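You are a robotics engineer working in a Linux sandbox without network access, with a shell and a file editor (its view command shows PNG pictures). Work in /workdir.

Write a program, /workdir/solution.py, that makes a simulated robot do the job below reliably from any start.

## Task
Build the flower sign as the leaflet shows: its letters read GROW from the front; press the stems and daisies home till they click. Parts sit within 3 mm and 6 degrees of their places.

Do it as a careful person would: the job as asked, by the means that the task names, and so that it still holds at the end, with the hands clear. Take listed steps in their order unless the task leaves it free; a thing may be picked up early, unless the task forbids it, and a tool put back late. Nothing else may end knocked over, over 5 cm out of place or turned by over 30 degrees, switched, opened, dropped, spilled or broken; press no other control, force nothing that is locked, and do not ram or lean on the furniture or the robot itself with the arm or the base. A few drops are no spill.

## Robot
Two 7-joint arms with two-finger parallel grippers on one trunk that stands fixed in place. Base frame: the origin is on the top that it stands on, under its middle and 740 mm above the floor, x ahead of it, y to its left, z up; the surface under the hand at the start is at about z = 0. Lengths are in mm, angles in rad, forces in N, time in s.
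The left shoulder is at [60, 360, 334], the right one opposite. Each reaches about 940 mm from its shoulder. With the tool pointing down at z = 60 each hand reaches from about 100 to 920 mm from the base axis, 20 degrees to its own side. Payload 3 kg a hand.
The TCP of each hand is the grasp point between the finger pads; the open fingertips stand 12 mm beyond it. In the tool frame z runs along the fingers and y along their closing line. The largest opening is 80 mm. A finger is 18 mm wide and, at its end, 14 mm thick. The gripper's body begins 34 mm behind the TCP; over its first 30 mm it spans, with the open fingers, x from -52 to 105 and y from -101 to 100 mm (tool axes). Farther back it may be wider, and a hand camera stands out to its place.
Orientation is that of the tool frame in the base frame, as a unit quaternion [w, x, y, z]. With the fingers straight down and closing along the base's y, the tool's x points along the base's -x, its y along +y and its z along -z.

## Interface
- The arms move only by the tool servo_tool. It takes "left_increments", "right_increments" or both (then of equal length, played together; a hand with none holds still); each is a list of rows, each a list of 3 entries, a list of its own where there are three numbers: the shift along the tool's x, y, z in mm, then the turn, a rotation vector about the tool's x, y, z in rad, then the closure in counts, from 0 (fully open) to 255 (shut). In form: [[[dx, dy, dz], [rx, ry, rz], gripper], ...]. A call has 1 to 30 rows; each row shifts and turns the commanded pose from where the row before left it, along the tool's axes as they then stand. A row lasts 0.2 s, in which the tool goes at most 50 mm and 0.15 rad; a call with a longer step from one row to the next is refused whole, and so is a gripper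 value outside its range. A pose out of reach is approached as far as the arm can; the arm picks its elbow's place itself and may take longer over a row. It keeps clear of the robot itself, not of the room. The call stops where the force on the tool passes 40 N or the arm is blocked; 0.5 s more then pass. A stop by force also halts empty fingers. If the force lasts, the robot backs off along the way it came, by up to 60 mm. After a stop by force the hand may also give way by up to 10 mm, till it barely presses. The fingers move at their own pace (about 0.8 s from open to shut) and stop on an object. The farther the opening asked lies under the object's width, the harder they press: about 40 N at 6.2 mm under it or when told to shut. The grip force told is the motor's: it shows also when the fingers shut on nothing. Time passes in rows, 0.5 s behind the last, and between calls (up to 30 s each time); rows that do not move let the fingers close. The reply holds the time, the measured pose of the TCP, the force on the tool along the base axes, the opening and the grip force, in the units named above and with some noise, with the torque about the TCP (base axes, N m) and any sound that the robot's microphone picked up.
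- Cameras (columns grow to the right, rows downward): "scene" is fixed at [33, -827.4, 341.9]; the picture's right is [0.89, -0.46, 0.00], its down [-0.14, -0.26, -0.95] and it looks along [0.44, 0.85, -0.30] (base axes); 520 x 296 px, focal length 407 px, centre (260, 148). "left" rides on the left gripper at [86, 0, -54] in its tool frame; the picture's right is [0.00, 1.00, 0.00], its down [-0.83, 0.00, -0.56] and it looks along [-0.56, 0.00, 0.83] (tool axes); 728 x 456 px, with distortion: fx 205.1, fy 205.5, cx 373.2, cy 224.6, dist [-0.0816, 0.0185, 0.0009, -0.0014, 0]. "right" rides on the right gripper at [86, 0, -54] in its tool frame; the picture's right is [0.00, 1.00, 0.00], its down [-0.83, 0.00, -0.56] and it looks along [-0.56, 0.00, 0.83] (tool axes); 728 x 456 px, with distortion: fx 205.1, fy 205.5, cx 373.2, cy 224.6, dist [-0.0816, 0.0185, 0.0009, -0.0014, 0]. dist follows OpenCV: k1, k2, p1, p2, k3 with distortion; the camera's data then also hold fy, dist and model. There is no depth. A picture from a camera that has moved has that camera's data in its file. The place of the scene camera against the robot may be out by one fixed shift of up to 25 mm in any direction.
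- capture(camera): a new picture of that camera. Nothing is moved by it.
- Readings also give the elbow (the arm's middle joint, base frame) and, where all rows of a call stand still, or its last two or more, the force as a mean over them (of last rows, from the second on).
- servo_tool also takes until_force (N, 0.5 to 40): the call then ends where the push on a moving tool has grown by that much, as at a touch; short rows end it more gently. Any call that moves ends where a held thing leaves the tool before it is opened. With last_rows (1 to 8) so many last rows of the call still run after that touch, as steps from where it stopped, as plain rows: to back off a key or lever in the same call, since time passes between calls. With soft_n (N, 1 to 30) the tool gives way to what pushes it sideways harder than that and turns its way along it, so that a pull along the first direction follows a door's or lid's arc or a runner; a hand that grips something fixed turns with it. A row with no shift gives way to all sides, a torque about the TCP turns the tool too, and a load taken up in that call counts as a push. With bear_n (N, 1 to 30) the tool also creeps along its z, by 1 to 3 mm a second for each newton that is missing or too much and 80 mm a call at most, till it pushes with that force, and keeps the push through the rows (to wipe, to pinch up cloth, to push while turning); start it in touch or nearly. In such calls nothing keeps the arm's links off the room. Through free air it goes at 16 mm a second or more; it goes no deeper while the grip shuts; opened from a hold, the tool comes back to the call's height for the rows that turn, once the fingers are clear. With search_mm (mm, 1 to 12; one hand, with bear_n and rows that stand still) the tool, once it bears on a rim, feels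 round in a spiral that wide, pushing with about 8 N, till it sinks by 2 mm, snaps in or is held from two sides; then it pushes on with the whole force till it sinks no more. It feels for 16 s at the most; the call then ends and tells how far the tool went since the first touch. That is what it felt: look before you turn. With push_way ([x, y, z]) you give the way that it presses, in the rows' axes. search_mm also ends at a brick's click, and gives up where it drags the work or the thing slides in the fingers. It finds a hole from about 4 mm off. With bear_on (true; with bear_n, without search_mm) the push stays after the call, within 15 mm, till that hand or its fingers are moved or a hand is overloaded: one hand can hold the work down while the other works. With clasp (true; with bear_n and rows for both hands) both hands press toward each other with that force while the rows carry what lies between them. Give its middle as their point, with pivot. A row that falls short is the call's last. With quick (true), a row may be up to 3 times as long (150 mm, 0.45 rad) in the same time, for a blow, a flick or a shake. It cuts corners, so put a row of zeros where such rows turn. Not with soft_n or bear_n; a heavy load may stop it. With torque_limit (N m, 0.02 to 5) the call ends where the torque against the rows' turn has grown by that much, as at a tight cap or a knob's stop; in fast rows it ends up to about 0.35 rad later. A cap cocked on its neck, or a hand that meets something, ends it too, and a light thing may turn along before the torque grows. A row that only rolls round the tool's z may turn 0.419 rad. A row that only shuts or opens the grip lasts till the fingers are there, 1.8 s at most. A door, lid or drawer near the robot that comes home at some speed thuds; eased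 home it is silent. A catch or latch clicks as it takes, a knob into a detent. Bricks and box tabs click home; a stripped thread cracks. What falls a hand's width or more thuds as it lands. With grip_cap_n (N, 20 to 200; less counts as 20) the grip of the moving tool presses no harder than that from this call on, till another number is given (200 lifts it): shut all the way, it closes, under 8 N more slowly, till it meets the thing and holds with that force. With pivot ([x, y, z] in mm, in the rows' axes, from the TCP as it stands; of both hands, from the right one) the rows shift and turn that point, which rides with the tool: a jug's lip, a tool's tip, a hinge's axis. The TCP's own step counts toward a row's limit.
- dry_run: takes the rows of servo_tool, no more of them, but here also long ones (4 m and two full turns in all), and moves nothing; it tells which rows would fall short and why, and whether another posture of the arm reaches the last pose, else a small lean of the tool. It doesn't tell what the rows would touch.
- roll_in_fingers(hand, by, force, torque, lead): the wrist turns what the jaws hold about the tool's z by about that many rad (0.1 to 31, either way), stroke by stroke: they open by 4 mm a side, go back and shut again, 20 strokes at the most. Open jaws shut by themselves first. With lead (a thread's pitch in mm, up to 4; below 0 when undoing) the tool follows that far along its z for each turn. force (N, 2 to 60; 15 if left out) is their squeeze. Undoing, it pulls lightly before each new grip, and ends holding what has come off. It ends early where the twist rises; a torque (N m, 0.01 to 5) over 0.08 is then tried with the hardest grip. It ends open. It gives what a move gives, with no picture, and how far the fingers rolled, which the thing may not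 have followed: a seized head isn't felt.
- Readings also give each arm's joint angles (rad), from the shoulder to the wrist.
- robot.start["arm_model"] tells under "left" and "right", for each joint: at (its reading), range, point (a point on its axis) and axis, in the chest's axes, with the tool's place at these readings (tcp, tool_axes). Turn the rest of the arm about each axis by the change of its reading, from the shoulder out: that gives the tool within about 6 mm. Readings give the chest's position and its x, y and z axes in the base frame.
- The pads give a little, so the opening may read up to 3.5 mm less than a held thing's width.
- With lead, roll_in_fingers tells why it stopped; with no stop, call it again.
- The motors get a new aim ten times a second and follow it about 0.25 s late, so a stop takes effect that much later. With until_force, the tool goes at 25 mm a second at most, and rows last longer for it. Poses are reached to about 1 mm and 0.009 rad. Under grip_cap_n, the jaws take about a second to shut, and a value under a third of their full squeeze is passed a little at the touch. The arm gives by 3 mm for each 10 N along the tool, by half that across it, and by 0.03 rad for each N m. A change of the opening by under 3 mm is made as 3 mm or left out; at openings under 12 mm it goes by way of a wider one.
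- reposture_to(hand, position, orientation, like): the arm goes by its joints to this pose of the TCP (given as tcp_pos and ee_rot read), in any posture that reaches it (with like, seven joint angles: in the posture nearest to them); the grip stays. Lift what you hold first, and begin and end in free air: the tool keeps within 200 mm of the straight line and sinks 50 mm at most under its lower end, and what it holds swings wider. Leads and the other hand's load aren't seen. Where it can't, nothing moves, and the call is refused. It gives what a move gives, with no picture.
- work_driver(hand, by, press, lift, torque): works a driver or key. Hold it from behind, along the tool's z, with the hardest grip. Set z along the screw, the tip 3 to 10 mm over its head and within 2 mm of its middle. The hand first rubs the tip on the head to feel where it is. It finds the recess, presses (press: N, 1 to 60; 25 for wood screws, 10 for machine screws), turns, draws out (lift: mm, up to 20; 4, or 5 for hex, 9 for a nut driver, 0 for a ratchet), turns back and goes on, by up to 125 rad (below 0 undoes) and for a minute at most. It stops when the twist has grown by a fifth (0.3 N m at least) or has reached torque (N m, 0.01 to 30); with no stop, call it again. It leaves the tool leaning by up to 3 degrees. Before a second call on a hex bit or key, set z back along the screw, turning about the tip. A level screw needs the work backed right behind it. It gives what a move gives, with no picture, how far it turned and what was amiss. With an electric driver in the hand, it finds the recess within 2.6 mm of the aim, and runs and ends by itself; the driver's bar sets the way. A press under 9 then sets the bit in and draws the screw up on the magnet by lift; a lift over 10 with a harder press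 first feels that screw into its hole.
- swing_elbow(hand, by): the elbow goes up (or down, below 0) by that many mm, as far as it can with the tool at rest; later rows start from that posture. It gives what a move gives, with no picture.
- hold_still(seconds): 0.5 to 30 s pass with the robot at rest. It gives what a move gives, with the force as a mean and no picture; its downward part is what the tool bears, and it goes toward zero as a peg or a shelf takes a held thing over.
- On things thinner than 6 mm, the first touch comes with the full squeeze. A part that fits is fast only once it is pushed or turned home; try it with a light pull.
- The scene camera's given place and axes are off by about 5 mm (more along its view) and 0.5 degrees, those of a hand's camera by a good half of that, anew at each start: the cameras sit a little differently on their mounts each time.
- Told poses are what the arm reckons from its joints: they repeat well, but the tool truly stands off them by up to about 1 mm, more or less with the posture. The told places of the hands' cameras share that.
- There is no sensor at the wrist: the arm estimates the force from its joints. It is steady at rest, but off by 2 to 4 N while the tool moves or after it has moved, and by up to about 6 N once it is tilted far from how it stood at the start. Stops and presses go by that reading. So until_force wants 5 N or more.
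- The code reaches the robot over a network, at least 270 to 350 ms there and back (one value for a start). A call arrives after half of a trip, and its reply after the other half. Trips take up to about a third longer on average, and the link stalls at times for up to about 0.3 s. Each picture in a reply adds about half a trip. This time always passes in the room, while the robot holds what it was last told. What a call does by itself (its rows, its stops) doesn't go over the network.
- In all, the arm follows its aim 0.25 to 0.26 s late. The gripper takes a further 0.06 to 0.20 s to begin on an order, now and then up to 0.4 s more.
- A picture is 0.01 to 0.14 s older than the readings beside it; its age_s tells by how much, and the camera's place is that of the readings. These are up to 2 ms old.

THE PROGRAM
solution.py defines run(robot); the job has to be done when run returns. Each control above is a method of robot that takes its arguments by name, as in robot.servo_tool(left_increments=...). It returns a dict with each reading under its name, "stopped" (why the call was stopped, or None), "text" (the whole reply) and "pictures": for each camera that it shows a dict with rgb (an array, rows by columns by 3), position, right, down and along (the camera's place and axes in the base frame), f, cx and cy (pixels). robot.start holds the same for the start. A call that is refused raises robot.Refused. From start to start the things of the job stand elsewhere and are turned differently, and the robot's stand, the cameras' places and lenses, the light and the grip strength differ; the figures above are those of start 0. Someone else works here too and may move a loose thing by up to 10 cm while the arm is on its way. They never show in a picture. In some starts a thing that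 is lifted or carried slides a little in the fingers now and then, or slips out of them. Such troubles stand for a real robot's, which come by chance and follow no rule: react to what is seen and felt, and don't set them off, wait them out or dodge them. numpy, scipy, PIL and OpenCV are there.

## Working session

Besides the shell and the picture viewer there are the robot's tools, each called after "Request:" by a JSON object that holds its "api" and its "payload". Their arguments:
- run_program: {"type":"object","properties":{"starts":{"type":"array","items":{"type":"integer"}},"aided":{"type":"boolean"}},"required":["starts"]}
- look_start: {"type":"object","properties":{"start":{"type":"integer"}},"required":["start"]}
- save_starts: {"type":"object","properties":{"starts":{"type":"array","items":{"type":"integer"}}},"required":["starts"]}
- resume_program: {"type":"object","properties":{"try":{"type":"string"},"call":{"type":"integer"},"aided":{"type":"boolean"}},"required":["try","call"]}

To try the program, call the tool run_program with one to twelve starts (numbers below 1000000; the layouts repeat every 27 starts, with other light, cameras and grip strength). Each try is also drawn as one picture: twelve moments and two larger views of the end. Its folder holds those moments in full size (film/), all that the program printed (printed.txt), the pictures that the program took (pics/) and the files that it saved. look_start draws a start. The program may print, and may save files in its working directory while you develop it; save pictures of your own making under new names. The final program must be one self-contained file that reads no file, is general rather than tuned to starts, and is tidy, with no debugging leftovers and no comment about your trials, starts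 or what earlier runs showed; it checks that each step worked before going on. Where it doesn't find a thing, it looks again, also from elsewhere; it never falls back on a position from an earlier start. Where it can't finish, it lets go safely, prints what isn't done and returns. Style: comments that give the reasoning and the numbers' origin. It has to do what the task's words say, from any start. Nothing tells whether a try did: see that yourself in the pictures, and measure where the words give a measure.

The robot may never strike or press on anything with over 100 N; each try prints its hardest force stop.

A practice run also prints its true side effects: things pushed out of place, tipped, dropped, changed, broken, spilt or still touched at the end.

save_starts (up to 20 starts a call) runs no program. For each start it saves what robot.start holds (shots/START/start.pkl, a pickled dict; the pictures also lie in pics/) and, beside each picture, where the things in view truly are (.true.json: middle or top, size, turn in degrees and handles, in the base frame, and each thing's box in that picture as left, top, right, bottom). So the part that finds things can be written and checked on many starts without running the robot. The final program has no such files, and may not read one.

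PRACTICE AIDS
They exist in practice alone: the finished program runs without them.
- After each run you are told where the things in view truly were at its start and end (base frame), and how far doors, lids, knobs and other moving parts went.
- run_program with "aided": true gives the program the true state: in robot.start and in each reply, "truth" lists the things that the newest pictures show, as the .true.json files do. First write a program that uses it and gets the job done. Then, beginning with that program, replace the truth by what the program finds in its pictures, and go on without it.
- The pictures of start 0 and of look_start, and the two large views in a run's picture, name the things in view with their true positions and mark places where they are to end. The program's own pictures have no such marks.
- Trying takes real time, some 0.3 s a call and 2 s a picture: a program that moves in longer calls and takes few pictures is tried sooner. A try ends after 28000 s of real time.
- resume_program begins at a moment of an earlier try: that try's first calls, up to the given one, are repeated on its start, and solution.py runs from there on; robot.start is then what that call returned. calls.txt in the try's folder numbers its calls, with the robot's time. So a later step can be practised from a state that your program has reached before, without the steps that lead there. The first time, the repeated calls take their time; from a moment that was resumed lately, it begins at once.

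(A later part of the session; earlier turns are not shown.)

```bash
cd /workdir; cat src/30_room.py src/80_job.py src/85_build.py
```

```text
# --------------------------------------------------------------------------------------------
# Clearances. A box is a pose whose axes are as long as its half sides; a ball is (x, y, z, r).
# --------------------------------------------------------------------------------------------

FAR = 40.0  # gaps wider than this are not told apart


def boxes(*spans):
    """Boxes from their spans (x0, x1, y0, y1, z0, z1)."""
    spans = np.reshape(np.array(spans, float), (-1, 3, 2))
    return np.reshape([shift(*s.mean(axis=1)) @ np.diag([*(s[:, 1] - s[:, 0]) / 2, 1]) for s in spans], (-1, 4, 4))


def column(radius, height, count=4):
    """So many boxes that together make an upright prism with twice as many sides."""
    side = radius * np.tan(np.pi / 2 / count)
    return spins(2 * count)[:count] @ boxes((-radius, radius, -side, side, 0, height))


def ball_gaps(balls, solids):
    """Gaps (..., box, ball) between balls (..., ball, 4) and boxes (..., box, 4, 4)."""
    halves = norm(np.swapaxes(solids[..., :3, :3], -1, -2))[..., None, :]
    local = (balls[..., None, :, :3] - solids[..., None, :3, 3]) @ (solids[..., :3, :3] / halves)
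    return norm(np.maximum(np.abs(local) - halves, 0)) - balls[..., None, :, 3]


def box_gaps(moving, fixed):
    """For each set of boxes in moving the least gap to the fixed ones, by separating axes."""
    hulls = np.concatenate([moving[..., :3, 3], norm(norm(moving[..., :3, :3]))[..., None]], axis=-1)
    case, j, i = np.nonzero(ball_gaps(hulls, fixed) < FAR)
    a, b = moving[case, i, :3], fixed[j, :3]
    edges = np.concatenate([a[..., :3], b[..., :3]], axis=2)
    ways = unit(edges.transpose(0, 2, 1))
    axes = unit(np.concatenate([ways, np.cross(ways[:, :3, None], ways[:, None, 3:]).reshape(-1, 9, 3)], axis=1))
    gaps = np.abs(axes @ (a - b)[..., 3:])[..., 0] - np.abs(axes @ edges).sum(axis=2)
    least = np.full(len(moving), FAR)
    np.minimum.at(least, case, np.where(norm(axes) > 0.5, gaps, -np.inf).max(axis=1))
    return least


# The gripper in its tool frame, measured from the other hand's pictures: the body in two steps,
# the small box opposite the camera, the camera and its stalk.
PALM = boxes((-22, 22, -101, 101, -50, -34), (-30, 30, -101, 101, -110, -50), (-52, -28, -16, 16, -82, -46),
             (75, 111, -20, 20, -83, -48), (30, 75, -15, 15, -100, -72))
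# A finger is 14 mm thick at its end; behind the pad it slants outward by 32 degrees.
FINGER = np.concatenate([boxes((-9.6, 9.6, 0, 14.3, -6, 12)),
                         shift(0, 14.3, -6) @ turn(np.radians(32) * X) @ boxes((-10, 10, -13, 0, -30, 0))])
# Balls that cover the right arm's links, each in its link's frame: (link, x, y, z, r).
LIMBS = np.array([
    (0, 0, 0, 60, 75), (0, -60, 0, 60, 70), (0, 0, 0, 10, 78),
    (1, 0, -88, 0, 65), (1, 0, -30, 0, 66), (1, 0, 0, -60, 60), (1, 0, 0, -120, 60), (1, 0, 0, -170, 60),
    (2, 0, 0, 30, 66), (2, 0, 0, 88, 65), (2, 0, -60, 20, 57), (2, 0, -120, 0, 57), (2, 0, -170, 0, 57),
    (3, 0, 0, -60, 50), (3, 0, 0, -100, 57), (3, 82, 60, 0, 52), (3, 82, 20, 0, 55),
    (4, 0, 0, 20, 55), (4, 0, 0, 60, 52), (4, -82, 95, 0, 57), (4, -82, 60, 0, 55),
    (5, 0, 55, 0, 55), (5, 0, 75, 0, 50), (5, 0, 0, -220, 57), (5, 0, 50, -180, 50), (5, 0, 80, -140, 30),
    (5, 0, 88, -95, 30), (5, 0, 95, -50, 30),
    (6, 0, 0, 10, 51), (6, 88, 30, 0, 51), (6, 88, -10, 0, 51),
    (7, 0, 0, 70, 44), (7, 0, -40, 70, 25), (7, 0, -70, 70, 22)], float)
LINK = LIMBS[:, 0].astype(int)
# The left arm is the mirror image: that flips z in links 2, 4 and 6, and y in the others.
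MIRROR = {"right": 1.0, "left": np.where(np.isin(LINK, (2, 4, 6))[:, None], [1, 1, -1], [1, -1, 1])}
FEET = np.concatenate([FOOT[side] @ boxes((-160, 20, -100, 100, 0, 40), (-130, 0, -75, 75, 40, 125)) for side in SIDES])
# The robot keeps its hands out of a drum round each foot; dry runs show how large it is.
GUARDS = np.concatenate([FOOT[side] @ column(96, 144, 8) for side in SIDES])
# What never moves: the table, and the mast between the arms with its foot, its plate and its
# pole, which leans back by 0.225 rad.
FIXED = np.concatenate([boxes((-1500, 1500, -1500, 1500, -100, 0), (-125, 73, -26, 26, 92, 107)), column(48, 92),
                        shift(-3, 0, 107) @ turn(-0.225 * Y) @ column(16, 800)])

# Least gaps in mm: robot to itself, links to things, hand to things on its way and at its work.
SELF_GAP, ARM_GAP, TRAVEL_GAP, WORK_GAP = -10.0, 8.0, 16.0, 1.5
# The shapes only roughly match those of the robot's own guard: it stops a servo move at a gap of
# -10 to 5 mm, where a dry run has the last word, and refuses a change of posture under 14 mm.
SPARE = 14.0 - SELF_GAP


def hand_boxes(opening):
    finger = shift(y=opening / 2) @ FINGER
    return np.concatenate([PALM, finger, spins(2)[1] @ finger])


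def as_guarded(hand):
    """The robot's guard takes the palm, the small box and the fingers for larger than they look."""
    extra = np.pad([5.0, 0, 8, 0, 0, 8, 8, 8, 8], (0, len(hand) - 9))[:, None]
    return hand * np.pad(1 + extra / norm(np.swapaxes(hand[:, :3, :3], 1, 2)), ((0, 0), (0, 1)), constant_values=1)[:, None]


def limb_balls(side, frames):
    frames = frames[:, LINK]
    middles = (frames[..., :3, :3] @ (LIMBS[:, 1:4] * MIRROR[side])[..., None])[..., 0] + frames[..., :3, 3]
    return np.concatenate([middles, np.broadcast_to(LIMBS[:, 4:], (len(frames), len(LIMBS), 1))], axis=2)


def gaps_between(balls, others):
    return norm(balls[..., :, None, :3] - others[..., None, :, :3]) - balls[..., :, None, 3] - others[..., None, :, 3]


class Room:
    """What one arm has to keep clear of: the things on the table and the rest of the robot."""

    def __init__(self, side, things, other_posture, other_hand, shunned):
        self.side, self.shunned = side, shunned
        self.things = np.concatenate([FIXED, *things])
        frames = link_frames(OTHER[side], other_posture)
        self.balls = limb_balls(OTHER[side], frames)[0]
        self.solids = frames[0, 8] @ as_guarded(other_hand)

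    def hand_gap(self, poses, hand):
        """The gap from the hand's boxes to the things, at each tool pose."""
        return box_gaps(np.asarray(poses)[:, None] @ hand, self.things)

    def arm_slack(self, postures, hand):
        """By how much each posture keeps more than the least gaps, that of hand to things aside."""
        frames = link_frames(self.side, postures)
        balls, hand = limb_balls(self.side, frames), frames[:, 8, None] @ as_guarded(hand)
        moving = balls[:, LINK >= 2]
        robot = [gaps_between(balls[:, LINK <= 2], balls[:, LINK >= 5]), gaps_between(moving, self.balls),
                 ball_gaps(balls[:, LINK <= 5], hand), ball_gaps(self.balls, hand), ball_gaps(moving, self.solids)]
        own = np.min([gaps.min(axis=(1, 2)) for gaps in robot] + [box_gaps(hand, np.concatenate([self.solids, GUARDS]))], axis=0)
        # The gap to things is better known than that to the guard, so a millimetre there counts double.
        return np.minimum(own - SELF_GAP, 2 * (ball_gaps(moving, self.things).min(axis=(1, 2)) - ARM_GAP))

    def travel_slack(self, postures, hand):
        poses = link_frames(self.side, postures)[:, 8]
        return np.minimum(self.arm_slack(postures, hand) - SPARE, self.hand_gap(poses, hand) - TRAVEL_GAP)


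# --------------------------------------------------------------------------------------------
# Getting about and looking round.
# --------------------------------------------------------------------------------------------

# Where a camera looks straight down from, with y on its arm's side. The first set covers all
# that the arms reach; the second shows what stood behind something in the first.
SURVEYS = [((140, 680, 480), (380, 450, 500), (380, 100, 500)), ((330, 720, 460), (540, 280, 460), (250, 30, 460))]
LOOKING_DOWN = turn(np.pi * unit(X + Y))


class Scout:
    def __init__(self, robot):
        self.robot, self.kit = robot, Kit()
        self.arms = {side: Arm(robot, side) for side in SIDES}
        self.sight = Sight(self.kit, list(self.arms.values()))
        self.planner = Planner(self.kit, self.arms, self.sight)

    def look(self, arm):
        """A picture, after a rest that lets the arm catch up with its aim."""
        arm.read(self.robot.hold_still(seconds=0.5))
        return View(self.robot.capture(camera=arm.side)["pictures"][arm.side], arm, self.sight.arms)

    def travel(self, arm, posture):
        arm.back_out()
        for _ in range(4):
            kept_to_plan = all(arm.reposture(stop) for stop in self.planner.stops(arm, posture))
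            distance, angle = apart(arm.pose, tool_pose(arm.side, posture))
            if kept_to_plan or distance < 5 and angle < 0.05:
                return
        raise Trouble(f"the {arm.side} arm does not keep to its way")

    def go_to(self, arm, station):
        """Raises the other arm if it is at all in the way, and goes to the station's hover pose."""
        other, point = self.arms[OTHER[arm.side]], station.work[:3, 3]
        postures = np.array([station.posture, follow(arm.side, [station.posture], station.work[None])[0][0]])
        slack, best = (self.planner.room(arm.side, clear_of=where).arm_slack(postures, arm.boxes()) for where in (None, point))
        clear = raised(other.side, point)
        with self.shunning(arm, station):
            if np.abs(other.posture - clear)[1:].max() > 0.3 or np.any(slack < best - 1):
                try:
                    self.travel(other, clear)
                except Trouble:  # this arm may itself be in the way of that
                    self.travel(arm, READY)
                    self.travel(other, clear)
            self.travel(arm, station.posture)

    @contextlib.contextmanager
    def shunning(self, arm, station):
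        """If what is done within goes wrong, other stations are preferred from then on."""
        try:
            yield
        except Trouble:
            self.planner.shunned[arm.side].append(station)
            raise

    def survey(self, eyes):
        views = []
        for arm, (x, y, z) in itertools.product(self.arms.values(), eyes):
            foot = FOOT[arm.side][:3, 3]
            eye = np.array([x, y * np.sign(foot[1]), z])
            outward = np.arctan2(eye[1] - foot[1], eye[0] - foot[0])  # the fingers then hide the far side only
            asides = np.array([0, -0.3, 0.3])
            tools = np.array([on_table(*eye[:2], outward + aside, z) for aside in asides]) @ LOOKING_DOWN @ inv(arm.mount)
            station = best_station(self.planner.room(arm.side, clear_of=eye), tools, tools, np.abs(asides), arm.boxes(), NO_LOAD, arm.posture)
            if station and arm.part is None:
                self.go_to(arm, station)
                arm.grip(80)
                views.append(self.look(arm))
        return views

    def views_of(self, thing, point, distance, best_way):
        """Pictures of a point, each from a new side and about along or against the best way."""
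        taken = []

        def dislike(ways):
            return 3 * (1 - np.abs(ways @ best_way)) + sum(np.interp(ways @ way, (0.6, 1), (0, 4)) for way in taken)

        for _ in range(4):
            option = self.planner.viewpoint(thing, point, distance, dislike)
            if option:
                self.go_to(self.arms[option.side], option.station)
                view = self.look(self.arms[option.side])
                taken.append(view.pose[:3, 2])
                yield view

    def get_overview(self):
        """Finds where the cameras sit and where everything stands."""
        for arm in self.arms.values():
            arm.move(shift(z=420 - arm.pose[2, 3]) @ arm.pose)
        views = []
        for eyes in SURVEYS:
            if any(thing.pose is None for thing in self.kit.things):
                views += self.survey(eyes)
                if self.kit.plinth.pose is not None or self.sight.calibrate(views):
                    self.sight.find_lost(views)
        if self.kit.plinth.pose is None:
            raise Trouble("the plinth was not found")
        self.planner.unseen, self.planner.bare_table = [], self.sight.bare_table(views)

    def find_again(self, needed):
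        """Looks for needed things that were lost: round their last place, and then all over."""
        def take_in(views):
            self.sight.lose_moved(views)
            self.sight.find_lost(views)

        for thing in needed:
            if thing.pose is None and thing.last_pose is not None:
                take_in(list(itertools.islice(self.views_of(thing, thing.middle(), 330, Z), 2)))
        for eyes in SURVEYS:
            if any(thing.pose is None for thing in needed):
                take_in(self.survey(eyes))
        for thing in needed:
            if thing.pose is None:
                raise Trouble(f"the {thing.name} was not found")

    def inspect(self, part):
        """A closer look, to tell which way a G or an R faces or how a tipped part lies."""
        views = []
        for view in self.views_of(part, part.middle(), 220, part.pose[:3, 1] if part.kind == "letter" else np.zeros(3)):
            views.append(view)
            if part.is_upright():
                second, best = sorted((self.sight.fit(part, part.pose @ twin, views, RESTING, NEAR_REACHES) for twin in part.twins),
                                      key=lambda found: found.match)
                if best.match > max(CLEARLY_FOUND, 1.25 * second.match):
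                    break
            else:
                best = best_of([self.sight.fit(part, part.pose @ twin, views, ANYHOW, NEAR_REACHES) for twin in part.twins]
                               + [self.sight.find(part, views, part.middle(), 30)] * (len(views) > 1))
                if len(views) > 1:
                    break
        if not views or best.match < FOUND:
            part.lose()
            raise Trouble(f"the {part.name} does not show at its place")
        part.pose, part.inspected = best.pose, True

    def review(self, parts, views):
        """Makes sure that the parts sit in their places, by the given pictures or else by new ones."""
        plinth = self.kit.plinth
        doubted = [part for part in parts if not (views and self.sight.shows_seated(part, views))]
        if doubted:
            middle = np.mean([apply(plinth.pose @ part.seat, part.shape.middle) for part in doubted], axis=0)
            for view in self.views_of(doubted[0], middle, 260, plinth.pose[:3, 1]):
                self.sight.confirm(plinth, view)
                views = views + [view]
                doubted = [part for part in doubted if not self.sight.shows_seated(part, [view])]
                if not doubted:
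                    break
        # What was felt to go home is taken again only if it is plainly elsewhere, or plainly not there.
        for part in doubted:
            at_seat = self.sight.fit_at_seat(part, views)
            found = best_of([at_seat, self.sight.find(part, views, middle, 300)])
            if found.match > CLEARLY_FOUND and not self.sight.is_seated(part, found.pose):
                part.fitted, part.pose, part.inspected = False, found.pose, False
                raise Trouble(f"the {part.name} shows out of its place")
            if at_seat.length > 150 and at_seat.match < 0.6 * FOUND:
                part.fitted = False
                part.lose()
                raise Trouble(f"the {part.name} does not show in its place")
        return doubted


# --------------------------------------------------------------------------------------------
# The job.
# --------------------------------------------------------------------------------------------

# How each kind of part sinks under a light touch: how far off its place it still goes in, how deep
# it then goes, and how much farther a chamfer reaches. A pot has to get past the stem's tip; a daisy
# stops at its catch.
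Funnel = namedtuple("Funnel", "play depth chamfer")
FUNNELS = {"letter": Funnel(0.6, 5.0, 1.8), "stem": Funnel(0.55, 5.0, 0.5),
           "pot": Funnel(1.2, TIP_LENGTH + 3, 0.0), "daisy": Funnel(1.6, 1.7, 0.0)}
# Where the way in may truly lie from the aim, along the pads and across them, and how high its rim may be.
# The camera looks along the pads, so the aim is less than half as good that way.
PLACES = np.array(list(itertools.product(np.linspace(-5, 5, 41), np.linspace(-2.5, 2.5, 21))))
RIMS = np.linspace(-3, 6, 37)
FIRST_CHANCES = np.outer((1 + norm(PLACES / [1.9, 0.85]) ** 2) ** -2.5, (1 + (RIMS / 1.1) ** 2) ** -2)


class Builder(Scout):
    def __init__(self, robot):
        super().__init__(robot)
        self.queue = []  # the order in which the parts of the present step are fitted
        self.misses = 0  # how often the part now held has failed to go in
        self.unconfirmed = []  # parts that were felt to go home but did not show there

    def come_over(self, arm, part, grasp, station):
        """Goes to the hover pose of a station, with empty fingers opened for the grasp."""
        opening = self.planner.opening(arm.side, part, grasp, station)
        if arm.part is None and opening < arm.opening:
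            arm.back_out()
            arm.grip(opening)
        self.go_to(arm, station)
        if arm.part is None:
            arm.grip(opening)
        arm.way_out = opening, arm.pose

    def descend(self, arm, part, work, height):
        """Goes down from the hover pose to that height over the work, if the whole way is free."""
        opening, hover = arm.way_out
        over = shift(z=hover[2, 3] - work[2, 3]) @ work
        if self.planner.gap_on_way_down(arm.side, part, work, hover, opening) < 0:
            raise Trouble(f"the hand has too little room with the {part.name}")
        if not arm.can_move(over, work):
            raise Trouble(f"the {arm.side} arm does not get down there with the {part.name}")
        arm.glide(over, shift(z=height) @ work)

    def take_up(self, part, take):
        arm, grasp, station = self.arms[take.side], take.grasp, take.station

        def aim():
            self.sight.confirm(part, self.look(arm))
            return nearest(part.levelled(part.pose) @ part.spins @ grasp.pose, station.work)

        self.come_over(arm, part, grasp, station)
        with self.shunning(arm, station):
            self.descend(arm, part, aim(), 25)
            arm.glide(aim())
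            work = aim()
            if apart(arm.pose, work)[0] > 1.5:
                arm.glide(work)
            arm.grip(0)
            # The pads give, so the opening reads up to 3.5 mm less than the width.
            if not -5 < arm.opening - grasp.width < 2.5:
                part.lose()
                raise Trouble(f"the fingers closed to {arm.opening:.0f} mm on the {part.name}, not to {grasp.width:.0f}")
        # The pads centre and square the part; along them it stays as it was seen.
        arm.hold = arm.gripped = twisted(twist_of(inv(arm.pose) @ work) * [1, 0, 1, 0, 1, 0]) @ inv(grasp.pose)
        arm.part, self.misses = part, 0
        arm.back_out()

    def aim_for(self, arm, spot, station):
        """The tool pose that has the held part at the spot, by one picture that shows them both."""
        part, view, place = arm.part, self.look(arm), spot.pose
        self.sight.measure_hold(arm, view)
        if spot.base is not None:
            self.sight.confirm(spot.base, view)
            # From as high as a stem's tip, one picture tells less than all that is known already.
            place = (spot.base.pose if part.stem else self.sight.from_here(spot.base, view)) @ spot.pose
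            place = on_table(*place[:2, 3], heading(place), place[2, 3])
        return nearest(place @ part.spins @ inv(arm.hold), station.work)

    def feel_in(self, arm, spot, station):
        """Dips the part where the way in is likeliest till it goes in. Returns the aim for its seat.

        Camera and arm are each good to about as much as the fit has play, so it may take some
        tries, and the depth of each tells more of where to go. A part that is pushed hard on the
        rim, or rubbed over it, turns in the fingers; so each dip is slow and light, and the part
        is lifted clear between two of them.
        """
        play, depth, chamfer = FUNNELS[arm.part.kind]
        catches = 1 / (1 + (norm(PLACES[:, None] - PLACES) / play) ** 6)
        chances = FIRST_CHANCES / FIRST_CHANCES.sum()
        for count in range(32):
            if count % 8 == 0:
                work = self.aim_for(arm, spot, station)
            axes = np.array([unit(np.cross(Z, work[:3, 1])), unit(work[:3, 1] * [1, 1, 0])])
            rim = spot.entry + chances.sum(axis=0) @ RIMS
            arm.glide(shift(*PLACES[np.argmax(catches @ chances.sum(axis=1))] @ axes + (rim + 3.5) * Z) @ work)
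            arm.move(shift(z=-depth - 6) @ arm.pose, step=0.7, until_force=6)
            reached = apply(arm.pose, arm.hold[:3, 3]) - apply(work, arm.hold[:3, 3])
            off = norm(PLACES - axes @ reached) - play
            sinks = np.where(off < 0, depth, np.maximum(chamfer - off, 0))
            misfits = reached[2] - (spot.entry + RIMS - sinks[:, None])
            chances = chances * (0.02 + (1 + (misfits / 0.5) ** 2) ** -1.5)
            chances /= chances.sum()
            if reached[2] < rim - max(3, depth - 1.5) or chances[off < 0].sum() > 0.8:
                return work
            arm.move(shift(z=max(rim - reached[2], 0) + 4.5) @ arm.pose, step=4)
        raise Trouble(f"the {arm.part.name} did not go in")

    def push_home(self, arm, work, clicks):
        """Pushes the part straight down, harder only if it must. Push fits take up to 30 N."""
        for force in (22, 34) if clicks else (10, 20):
            # The arm gives 3 mm for each 10 N, so the aim lies that much under the seat.
            way = arm.pose[2, 3] - work[2, 3] + 0.3 * force + 1
            arm.move(shift(z=-way) @ arm.pose, step=1.5 if way < 30 else 3, until_force=force)
            if arm.clicked if clicks else arm.pose[2, 3] - work[2, 3] < 2:
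                return
        if clicks or arm.pose[2, 3] - work[2, 3] > 3.5:
            raise Trouble(f"the {arm.part.name} did not " + ("click" if clicks else "go all the way down"))

    def put_down(self, arm, spot):
        part, grasp = arm.part, grasp_of(arm)
        self.misses += 1
        station = self.planner.station(arm.side, part, pose_of(spot), grasp)
        if station is None:
            raise Trouble(f"the {arm.side} arm cannot put the {part.name} down as it holds it")
        self.come_over(arm, part, grasp, station)
        with self.shunning(arm, station):
            self.descend(arm, part, self.aim_for(arm, spot, station), spot.entry + 10)
            arm.clicked = False
            if spot.base is None:
                arm.move(shift(z=-5) @ self.aim_for(arm, spot, station), step=2, until_force=7)
            else:
                self.push_home(arm, self.feel_in(arm, spot, station), spot.is_seat and part.clicks)
            if spot.is_seat and not part.clicks:  # a part that turns in the fingers lets the hand sink too
                self.sight.measure_hold(arm, self.look(arm))
                if not self.sight.is_seated(part, arm.pose @ arm.hold, within=5):
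                    raise Trouble(f"the {part.name} sits askew")
        arm.give_up_part()
        part.pose, part.fitted = nearest(pose_of(spot) @ part.spins, part.pose), spot.is_seat
        arm.back_out()
        if spot.is_seat:
            self.review([part], [self.look(arm)])
        elif not part.is_upright():
            part.lose()  # it may have rolled or tipped

    def advance(self, steps):
        """Does the next piece of work that these steps need. Returns whether they are all done."""
        holder = next((arm for arm in self.arms.values() if arm.part is not None), None)
        if holder:
            self.find_again([self.kit.plinth])
            self.put_down(holder, self.planner.new_spot(holder, toward_seat=self.misses < 2))
            return False
        self.find_again([self.kit.plinth])
        pending = next(filter(None, ([part for part in step if not part.fitted] for step in steps)), None)
        if pending is None:
            capped = [daisy.stem for daisy in self.kit.daisies if daisy.fitted]  # mostly hidden, and proved by the daisy
            self.unconfirmed = self.review([part for part in sum(steps, []) if part not in capped], [])
            return True
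        self.find_again([thing for thing in self.kit.things if thing.last_pose is not None and thing.pose is None] + pending)
        for part in pending:
            if not part.clicks and self.sight.is_seated(part, part.pose):
                part.fitted = True
                return False
            if not part.inspected and (part.name in ("G", "R") or not part.is_upright()):
                self.inspect(part)
        self.queue = [part for part in self.queue if not part.fitted] or self.planner.order(pending)
        take = self.planner.take(self.queue[0])
        if take is None:
            raise Trouble(f"no way was found to take the {self.queue[0].name}")
        self.take_up(self.queue[0], take)
        self.put_down(self.arms[take.side], take.spot)
        return False

    def build(self):
        self.get_overview()
        for count, step in enumerate(self.kit.steps, 1):
            for _ in range(2 * len(step) + 10):
                try:
                    if self.advance(self.kit.steps[:count]):
                        break
                except (Trouble, self.robot.Refused) as trouble:
                    print("Setback:", trouble)
                    self.queue = []
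            else:
                raise Trouble("there were too many setbacks")

    def clear_away(self):
        """Sets down what is still held, and raises both arms clear of everything."""
        for arm in self.arms.values():
            with contextlib.suppress(Trouble, self.robot.Refused):
                if arm.part is not None:
                    self.put_down(arm, self.planner.new_spot(arm, toward_seat=False))
            with contextlib.suppress(Trouble, self.robot.Refused):
                if arm.part is not None:  # no proper spot: straight down till it rests on something
                    arm.way_out = openings_for(grasp_of(arm))[0], arm.pose
                    arm.move(shift(z=-arm.pose[2, 3]) @ arm.pose, step=20, until_force=7)
                    arm.give_up_part()
            arm.back_out()
        for arm in self.arms.values():
            with contextlib.suppress(Trouble, self.robot.Refused):
                self.travel(arm, raised(arm.side, FOOT[arm.side][:3, 3] + X))


def run(robot):
    builder = Builder(robot)
    try:
        builder.build()
    except (Trouble, robot.Refused) as trouble:
        print("Giving up:", trouble)
    builder.clear_away()
    missing = [part.name for part in builder.kit.parts if not part.fitted]
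    print("Not in place: " + ", ".join(missing) if missing else "The sign is built.")
    if builder.unconfirmed:
        print("Felt to go home, but not seen there:", ", ".join(part.name for part in builder.unconfirmed))
```

```bash
cd /workdir; cat src/50_reach.py src/60_arm.py; cat dev.py
```

```text
# --------------------------------------------------------------------------------------------
# Choosing postures and the ways between them.
# --------------------------------------------------------------------------------------------

JOINT_MARGIN = 0.05  # rad kept from a joint's end
# A station: the tool's pose at the work, and the free pose and posture from which it goes there.
Station = namedtuple("Station", "cost choice work hover posture")


def posture_cost(side, postures):
    """Low for joints well inside their ranges and an elbow that is up."""
    cramped = np.maximum(0, 1 - joint_room(postures) / 0.45) ** 2
    elbow = link_frames(side, postures)[:, 4, 2, 3]
    # With the wrist bent past straight the joints run fast, and getting there takes long.
    bent_back = np.clip((0.25 - postures[:, 5]) / 0.25, 0, 1)
    return cramped.sum(axis=1) + np.maximum(0, 600 - elbow) / 400 + 0.4 * bent_back


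def best_station(room, works, hovers, costs, hand, load, now):
    """The best of several straight ways from a hover pose to a work pose, or None.

    The hand's gaps to the things are the caller's business. Postures are tried in the order of
    their cost, a few at a time, as checking one takes far longer than finding it.
    """
    if not len(works):
        return None
    for station in room.shunned:
        near = (norm(works[:, :3, 3] - station.work[:3, 3]) < 15) & (norm(turn_vector(inv(station.work) @ works)) < 0.18)
        costs = costs + 1.2 * near
    postures, choice = postures_for(room.side, works)
    cost = costs[choice] + posture_cost(room.side, postures) + 0.04 * norm(postures - now)
    order = np.argsort(cost)
    order = order[joint_room(postures[order]).min(axis=1) > JOINT_MARGIN]
    best = None
    for batch in np.split(order, [n for n in (12, 48, 150, 400, 800, 1600) if n < len(order)]):
        if not len(batch) or best is not None and cost[batch[0]] > best.cost - 0.1:
            break
        slack = room.arm_slack(postures[batch], hand)
        batch, slack = batch[slack > 0], slack[slack > 0]
        way, cramp, last = postures[batch], 0 * slack, slack
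        for part in (0.5, 1.0):
            if not len(batch):
                break
            way, arrived = follow(room.side, way, (1 - part) * works[choice[batch]] + part * hovers[choice[batch]])
            last = room.arm_slack(way, np.concatenate([hand, load]))
            slack = np.minimum(slack, last)
            cramp = np.maximum(cramp, posture_cost(room.side, way) - posture_cost(room.side, postures[batch]))
            keep = arrived & (slack > 0) & (joint_room(way).min(axis=1) > JOINT_MARGIN)
            batch, way, slack, cramp, last = (values[keep] for values in (batch, way, slack, cramp, last))
        if len(batch):
            total = cost[batch] + cramp + np.interp(slack, (0, 8, 15, 30), (7, 4, 1, 0))
            total += np.interp(last - SPARE, (-8, 0, 6), (2, 0.5, 0))
            total += sum(np.exp(-(norm(way - station.posture) / 0.5) ** 2) for station in room.shunned)
            i = np.argmin(total)
            if best is None or total[i] < best.cost:
                k = choice[batch[i]]
                best = Station(total[i], k, works[k], hovers[k], way[i])
    return best


READY = np.array([0, -0.3, 0, 1.8, 0, 1.6, 0])  # the hand points down, half a metre over the table
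SWEEP = np.array([750, 750, 550, 550, 280, 330, 130.0])  # about how many mm the hand goes for a radian of each joint


class WayFinder:
    """Finds postures, joined by straight lines in the joints, that lead from start to goal.

    As things may have been moved, the hand keeps over a height between its ends. Tight ends are
    put up with, but from there the gaps are to widen till they have a berth to spare.
    """

    def __init__(self, room, start, goal, hand, height, widening, berth):
        self.room, self.hand, self.height, self.widening, self.berth = room, hand, height, widening, berth
        self.ends = np.array([start, goal])
        self.tools = link_frames(room.side, self.ends)[:, 8]
        self.slack = room.travel_slack(self.ends, hand)

    def underside(self, poses):
        solids = poses[:, None] @ self.hand
        return np.min(solids[..., 2, 3] - np.abs(solids[..., 2, :3]).sum(axis=-1), axis=1)

    def is_clear(self, postures):
        poses = link_frames(self.room.side, postures)[:, 8]
        ramps = self.underside(self.tools) + norm(poses[:, None, :2, 3] - self.tools[:, :2, 3]) - 25
        wanted = np.minimum(self.slack - 2, 0) + self.widening * norm((postures[:, None] - self.ends) * SWEEP)
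        free = self.room.travel_slack(postures, self.hand) > np.minimum(wanted.min(axis=1), self.berth)
        return free & (self.underside(poses) > np.minimum(ramps.min(axis=1), self.height))

    def reach(self, a, b):
        """How far it is clear from one posture toward another: b itself if all the way."""
        line = np.linspace(a, b, int(norm((b - a) * SWEEP) / 16) + 2)
        for first in range(1, len(line), 20):
            clear = self.is_clear(line[first:first + 20])
            if not clear.all():
                return line[max(first + np.argmin(clear) - 2, 0)]
        return b

    def shortest_through(self, nodes):
        """The shortest way is checked leg by leg, and blocked legs are struck out till one is left."""
        nodes = np.concatenate([self.ends, nodes[self.is_clear(nodes) & (joint_room(nodes).min(axis=1) > 0)]])
        lengths, clear = norm((nodes[:, None] - nodes) * SWEEP) + 150, set()  # each stop counts as 150 mm
        while (came_from := dijkstra(lengths, indices=1, return_predecessors=True)[1])[0] >= 0:
            way = [0]
            while way[-1] != 1:
                way.append(came_from[way[-1]])
            for i, j in zip(way, way[1:]):
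                if (i, j) not in clear and not np.array_equal(self.reach(nodes[i], nodes[j]), nodes[j]):
                    lengths[i, j] = lengths[j, i] = 0
                    break
                clear |= {(i, j), (j, i)}
            else:
                return nodes[way]
        return None

    def grow_trees(self, count):
        """Grows a tree of legs from each end, toward random aims and the other tree, till they meet."""
        random, trees = np.random.default_rng(0), [[[end]] for end in self.ends]
        for _ in range(count):
            trees.reverse()
            aim = trees[0][random.integers(len(trees[0]))][-1] + random.choice([0.3, 0.8]) * random.normal(size=7)
            aim = np.clip(aim, LOWEST + 0.1, HIGHEST - 0.1)
            for tree in trees:
                branch = tree[np.argmin(norm((np.array([branch[-1] for branch in tree]) - aim) * SWEEP))]
                aim = self.reach(branch[-1], aim)
                tree.append(branch + [aim])
            if np.array_equal(trees[0][-1][-1], aim):
                return np.array(trees[0][-1][1:-1] + trees[1][-1][1:])
        return None

    def way(self, effort):
        """The way, or None. Most lead by the ends lifted straight up, or unfolded toward READY."""
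        if self.slack[1] < -SPARE - 2:
            return None
        lifted = [follow(self.room.side, self.ends, shift(z=up) @ self.tools)[0] for up in (70, 160, 260)]
        unfolded = [self.ends + part * (READY - self.ends) * [0, 1, 0, 1, 0, 1, 0] for part in (0.5, 1.0)]
        nodes = np.concatenate(lifted + unfolded + [[READY]])
        way = self.shortest_through(nodes)
        grown = self.grow_trees(effort) if way is None else None
        return way if grown is None else self.shortest_through(np.concatenate([nodes, grown]))


def short_legs(side, a, b):
    """Splits a leg till the tool stays well within what reposture_to allows (200 mm aside, 50 down)."""
    track = link_frames(side, np.linspace(a, b, 15))[:, 8][:, :3, 3]
    aside = norm(track - np.linspace(track[0], track[-1], 15)).max()
    if aside < 150 and track[:, 2].min() > min(track[0, 2], track[-1, 2]) - 35:
        return [b]
    return short_legs(side, a, (a + b) / 2) + short_legs(side, (a + b) / 2, b)


# --------------------------------------------------------------------------------------------
# One arm: its readings and its moves.
# --------------------------------------------------------------------------------------------

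class Arm:
    def __init__(self, robot, side):
        self.robot, self.side = robot, side
        self.closure = 0
        self.part = None  # what the fingers hold
        self.hold = self.gripped = None  # its pose in the tool frame: now, and when it came to rest there
        self.way_out = None  # while it is down at work: the opening and the hover pose with which it came
        self.clicked = False  # whether a click was heard since the part was taken
        self.read(robot.start)
        picture = robot.start["pictures"][side]
        axes = np.column_stack([picture["right"], picture["down"], picture["along"]])
        self.mount = inv(self.pose) @ shift(*picture["position"]) @ turn(Rotation.from_matrix(axes).as_rotvec())
        self.camera_error = np.eye(4)  # from where the camera is told to sit to where it sits
        self.cast = np.array([0.08, -0.06])  # the chroma of grey in its pictures

    def read(self, reply):
        w, x, y, z = reply[self.side + "_ee_rot"]
        self.pose = shift(*reply[self.side + "_tcp_pos"]) @ turn(Rotation.from_quat([x, y, z, w]).as_rotvec())
        self.posture = np.array(reply[self.side + "_joint angles"], float)
        self.opening = reply[self.side + "_grip_width"]
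        self.clicked |= any(sound in str(reply.get("heard")) for sound in ("snap", "click"))
        if self.part is not None and (self.opening < 3 or "left the tool" in str(reply["stopped"])):
            part = self.give_up_part()
            part.lose()
            raise Trouble(f"the {part.name} slipped out of the fingers")
        return reply

    def give_up_part(self):
        part, self.part = self.part, None
        part.pose = self.pose @ self.hold
        return part

    def boxes(self):
        load = [] if self.part is None else [self.hold @ self.part.solids]
        return np.concatenate([hand_boxes(self.opening)] + load)

    def rows(self, poses, step=40.0):
        """Rows for straight moves through the poses, from where the tool is measured to be."""
        rows, here = [], self.pose
        for pose in poses:
            distance, angle = apart(here, pose)
            count = int(max(distance / step, angle / 0.12)) + 1
            for part in 1 / np.arange(count, 0, -1):
                there = between(here, pose, part)
                change = inv(here) @ there
                rows.append([change[:3, 3].tolist(), turn_vector(change).tolist(), self.closure])
                here = there
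        return rows

    def still(self, count):
        return [[[0.0] * 3, [0.0] * 3, self.closure]] * count

    def play(self, rows, **options):
        for first in range(0, len(rows), 30):
            reply = self.read(self.robot.servo_tool(**{self.side + "_increments": rows[first:first + 30]}, **options))
            if reply["stopped"]:
                break
        return reply

    def move(self, *poses, step=40.0, **options):
        return self.play(self.rows(poses, step), **options)

    def glide(self, *poses):
        """Straight moves near things that should touch nothing."""
        stopped = self.move(*poses, step=20, until_force=12)["stopped"]
        distance, angle = apart(self.pose, poses[-1])
        if stopped or distance > 3 or angle > 0.04:
            raise Trouble(f"the {self.side} hand ended {distance:.0f} mm from its aim ({stopped or 'with no stop'})")

    def can_move(self, *poses):
        rows = self.rows(poses, 15.0)
        reply = self.robot.dry_run(**{self.side + "_increments": rows if len(rows) <= 30 else self.rows(poses)})
        return not any("fall short" in key for key in reply)

    def grip(self, opening):
        closure = int(round(255 * (1 - min(opening, 80) / 80)))
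        if closure != self.closure:
            self.closure = closure
            self.play(self.still(1))

    def back_out(self):
        """Goes up, slowly at first, and over to where it came from; empty fingers open before that."""
        if self.way_out is not None:
            opening, hover = self.way_out
            if self.part is None:
                self.grip(opening)
            rise = hover[2, 3] - self.pose[2, 3]
            self.move(*[shift(z=up) @ self.pose for up in (4, 12, 24) if up < rise], shift(z=rise) @ self.pose,
                      shift(*hover[:3, 3] - self.pose[:3, 3]) @ self.pose, step=25)
            self.way_out = None

    def reposture(self, posture, halvings=3):
        """Goes straight in the joints. A leg that the robot refuses is halved, and at last servoed.

        Returns whether the arm kept to the planned postures, as the servo places the elbow itself.
        """
        pose = tool_pose(self.side, posture)
        x, y, z, w = Rotation.from_matrix(pose[:3, :3]).as_quat()
        try:
            reply = self.read(self.robot.reposture_to(hand=self.side, position=pose[:3, 3].tolist(),
                                                      orientation=[w, x, y, z], like=posture.tolist()))
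        except self.robot.Refused as refusal:
            if halvings:
                return all(self.reposture(stop, halvings - 1) for stop in ((self.posture + posture) / 2, posture))
            if not self.can_move(pose):
                raise Trouble(f"the {self.side} arm's move was refused: {refusal}")
            reply = self.move(pose, step=20)
        if reply["stopped"]:
            raise Trouble(f"the {self.side} arm was stopped on its way: {reply['stopped']}")
        return np.abs(self.posture - posture).max() < 0.25


# ---- development hooks ----
import pickle, time, json, os, traceback
np.set_printoptions(precision=2,suppress=True,linewidth=220)
_LOG=open('log.txt','w'); _T0=time.time()
def log(*a): _print(*a,file=_LOG,flush=True)
_print=print
def print(*a): _print(*a); log('PRINT',*a)
class Spy:
    def __init__(s,r): s._r=r; s.start=r.start; s.Refused=r.Refused; s.n=0; s.clock=0; s.truth=r.start.get('truth'); s.npic=0; s.last=None
    def __getattr__(s,name):
        f=getattr(s._r,name)
        def g(**kw):
            s.n+=1
            short={k:(len(v) if 'increments' in k else v) for k,v in kw.items() if k not in('position','orientation','like','push_way')}
            try: d=f(**kw)
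            except s.Refused as e:
                log('  #%d'%s.n,name,short,'REFUSED',str(e)[:300],'like',np.array(kw.get('like',[]))); raise
            s.clock=d.get('clock',s.clock)
            if 'truth' in d: s.truth=d['truth']
            side=kw.get('hand') or ('left' if 'left_increments' in kw else 'right')
            if name=='capture': s.last=d['pictures'][kw['camera']]; return d
            if name=='hold_still' and not d.get('heard'): return d
            extra={k:(v[:250] if isinstance(v,str) else v) for k,v in d.items() if not k.startswith(('left_','right_','chest','text','truth','pictures','clock','head','stopped in','stops so')) and 'joints allow' not in k and v is not None}
            if name=='dry_run': log('  #%d'%s.n,'dry',side[0],extra or 'ok'); return d
            q=np.array(d[side+'_joint angles'])
            log('  #%d %.1f'%(s.n,s.clock),name[:5],short,np.array(d[side+'_tcp_pos']),'F',np.array(d[side+'_contact_force']),'w',d[side+'_grip_width'],d[side+'_grasp_force'],'q',q,('dq %.2f'%np.abs(q-kw['like']).max() if 'like' in kw else ''),extra or '')
            return d
        return g
NAMES={'G':'gee letter','R':'ar letter','O':'oh letter','W':'double-u letter','plinth':'sign plinth'}
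def tname(p): return NAMES.get(p.name) or {'pot':'little pot','daisy':'daisy head'}.get(getattr(p,'kind',''),p.name)
def centre(p): return np.array([0,0,14.]) if 'flower holder' in p.name else np.array([0,0,133.]) if p.name=='leaflet' else np.array([0,0,9.25]) if 'daisy' in p.name else p.solids[0,:3,3]
B=None
def err(p,pose):
    if pose is None or not B.robot.truth: return ''
    c=apply(pose,centre(p)); L=[t for t in B.robot.truth if t['name']==tname(p)]
    if not L: return 'no truth'
    t=min(L,key=lambda t:norm(t['centre']-c)); dy=(np.degrees(heading(pose))-t['yaw']+180)%360-180
    return 'err %s tilt %.1f/%s'%(np.round(c-t['centre'],1),np.degrees(np.arccos(min(1,pose[2,2]))),t['tilt'])+(' dyaw %.1f'%dy if getattr(p,'kind','letter')=='letter' else '')
def wrap(cls,name,after=None,before=None):
    old=getattr(cls,name)
    def new(self,*a,**k):
        if before: before(self,*a,**k)
        t=time.process_time(); r=old(self,*a,**k)
        if after: after(self,r,time.process_time()-t,*a,**k)
        return r
    setattr(cls,name,new)
def _look(b,v,t,arm):
    R=b.robot; n=R.npic; R.npic+=1
    st=dict(side=arm.side,pic=R.last,truth=R.truth,arms={s:dict(pose=a.pose,posture=a.posture,opening=a.opening,part=a.part and a.part.name,hold=a.hold,gripped=a.gripped,mount=a.mount,camera_error=a.camera_error,cast=a.cast) for s,a in b.arms.items()},
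            poses={t.name:t.pose for t in b.kit.things},fitted=[p.name for p in b.kit.parts if p.fitted])
    pickle.dump(st,open('view%03d.pkl'%n,'wb')); log('  #%d view%03d'%(R.n,n),arm.side)
wrap(Scout,'look',_look)
wrap(Sight,'refit',lambda s,r,t,th,views:log('   refit',th.name,'m %.2f n %d'%(r.match,r.length),'moved',np.round(apply(r.pose,th.shape.middle)-th.middle(),1),err(th,r.pose)))
wrap(Sight,'find',lambda s,r,t,th,*a:log('   find',th.name,'m %.2f n %d %.1fs'%(r.match,r.length,t),r.pose is not None and r.pose[:3,3].round(),err(th,r.pose)))
wrap(Sight,'from_here',lambda s,r,t,th,v:log('   here',th.name,'m %.2f'%_FITS[-1],np.round(twist_of(inv(th.pose)@r)*[1,1,1,57,57,57],2)))
wrap(Sight,'fit_at_seat',lambda s,r,t,p,v:log('   seat',p.name,'m %.2f n %d'%(r.match,r.length),np.round(twist_of(inv(s.kit.plinth.pose@p.seat)@r.pose)*[1,1,1,57,57,57],1),s.is_seated(p,r.pose)))
_H=[None]; _FITS=[]; _fit=fit
def fit(*a,**k):
    r=_fit(*a,**k); _FITS.append(r.match); return r
def _mh0(s,arm,v): _H[0]=arm.gripped; _FITS.clear()
def _mh(s,r,t,arm,v):
    d=twist_of(arm.hold@inv(_H[0]))*[1,1,1,57,57,57]; log('   hold',arm.part.name,r,'m',np.round(_FITS[:6],2),'foot moved',np.round(arm.hold[:3,3]-_H[0][:3,3],1),'pitch %.1f'%d[4],err(arm.part,arm.pose@arm.hold))
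wrap(Sight,'measure_hold',_mh,_mh0)
wrap(Scout,'inspect',lambda s,r,t,p:log('   inspected',p.name,np.round(_FITS[:12],2),err(p,p.pose)),lambda s,p:(log('INSPECT',p.name),_FITS.clear()))
wrap(Scout,'review',lambda s,r,t,*a:r and log('DOUBTED',[p.name for p in r]),lambda s,ps,v:log('REVIEW',[p.name for p in ps] if len(ps)<2 else len(ps)))
wrap(Scout,'get_overview',lambda s,r,t:log('OVERVIEW %.0fs'%t,'missing',[p.name for p in s.kit.things if p.pose is None],'bare',len(s.planner.bare_table),'cam',[np.round(twist_of(a.camera_error)*[1,1,1,57,57,57],1) for a in s.arms.values()]))
wrap(Planner,'stops',lambda s,r,t,a,p:t>2 and log('   way %d stops %.0fs'%(len(r),t)))
wrap(Planner,'opening',lambda s,r,t,side,p,g,st:log('   station %.1f opening +%.0f'%(st.cost,r-g.width),st.posture))
wrap(Planner,'order',lambda s,r,t,ps:log('ORDER',[p.name for p in r],'%.0fs'%t))
def desc(t): return '%s%s%.0f%s cost %.1f'%(t.side[0],'w' if t.grasp.width>50 else '',np.degrees(np.arcsin(t.grasp.pose[2,0])),'@' if abs(t.grasp.pose[0,3])>9 else '',t.cost)
wrap(Builder,'take_up',None,lambda s,p,t:log('=== TAKE',p.name,desc(t),'' if t.spot.is_seat else 'RELAY','real %.0f'%(time.time()-_T0)))
wrap(Builder,'put_down',lambda s,r,t,a,spot:log('=== DONE'),lambda s,a,spot:log('=== PUT',a.part.name,'seat' if spot.is_seat else ('spot',spot.base and spot.base.name,spot.pose[:3,3])))
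_W=[None]
wrap(Builder,'aim_for',lambda s,r,t,*a:_W.__setitem__(0,r))
_move=Arm.move
def _mv(self,*poses,**k):
    r=_move(self,*poses,**k)
    if k.get('until_force')==6:
        d=apply(self.pose,self.hold[:3,3])-apply(_W[0],self.hold[:3,3]); y=self.pose[:3,1]*[1,1,0]; x=np.cross(y,-Z)
        log('DIP',self.part.name,'x %.2f y %.2f z %.1f'%(d@x,d@y,d[2]),'of',self.part.entry,'stop' if r['stopped'] else 'free',r.get('heard') or '')
    if k.get('until_force') in (10,20,22,34): log('PRESS',k['until_force'],'z %.1f'%(self.pose[2,3]-_W[0][2,3]),r.get('heard') or '')
    return r
Arm.move=_mv
_init=Builder.__init__
def _bi(self,robot):
    global B
    B=self; _init(self,robot)
Builder.__init__=_bi
_run=run
def run(robot):
    robot=Spy(robot); pickle.dump(robot.start,open('start.pkl','wb'))
    try: _run(robot)
    except Exception: log(traceback.format_exc()); raise
    log('END real %.0f cpu %.0f clock %.0f calls %d pics %d'%(time.time()-_T0,time.process_time(),robot.clock,robot.n,robot.npic))
```

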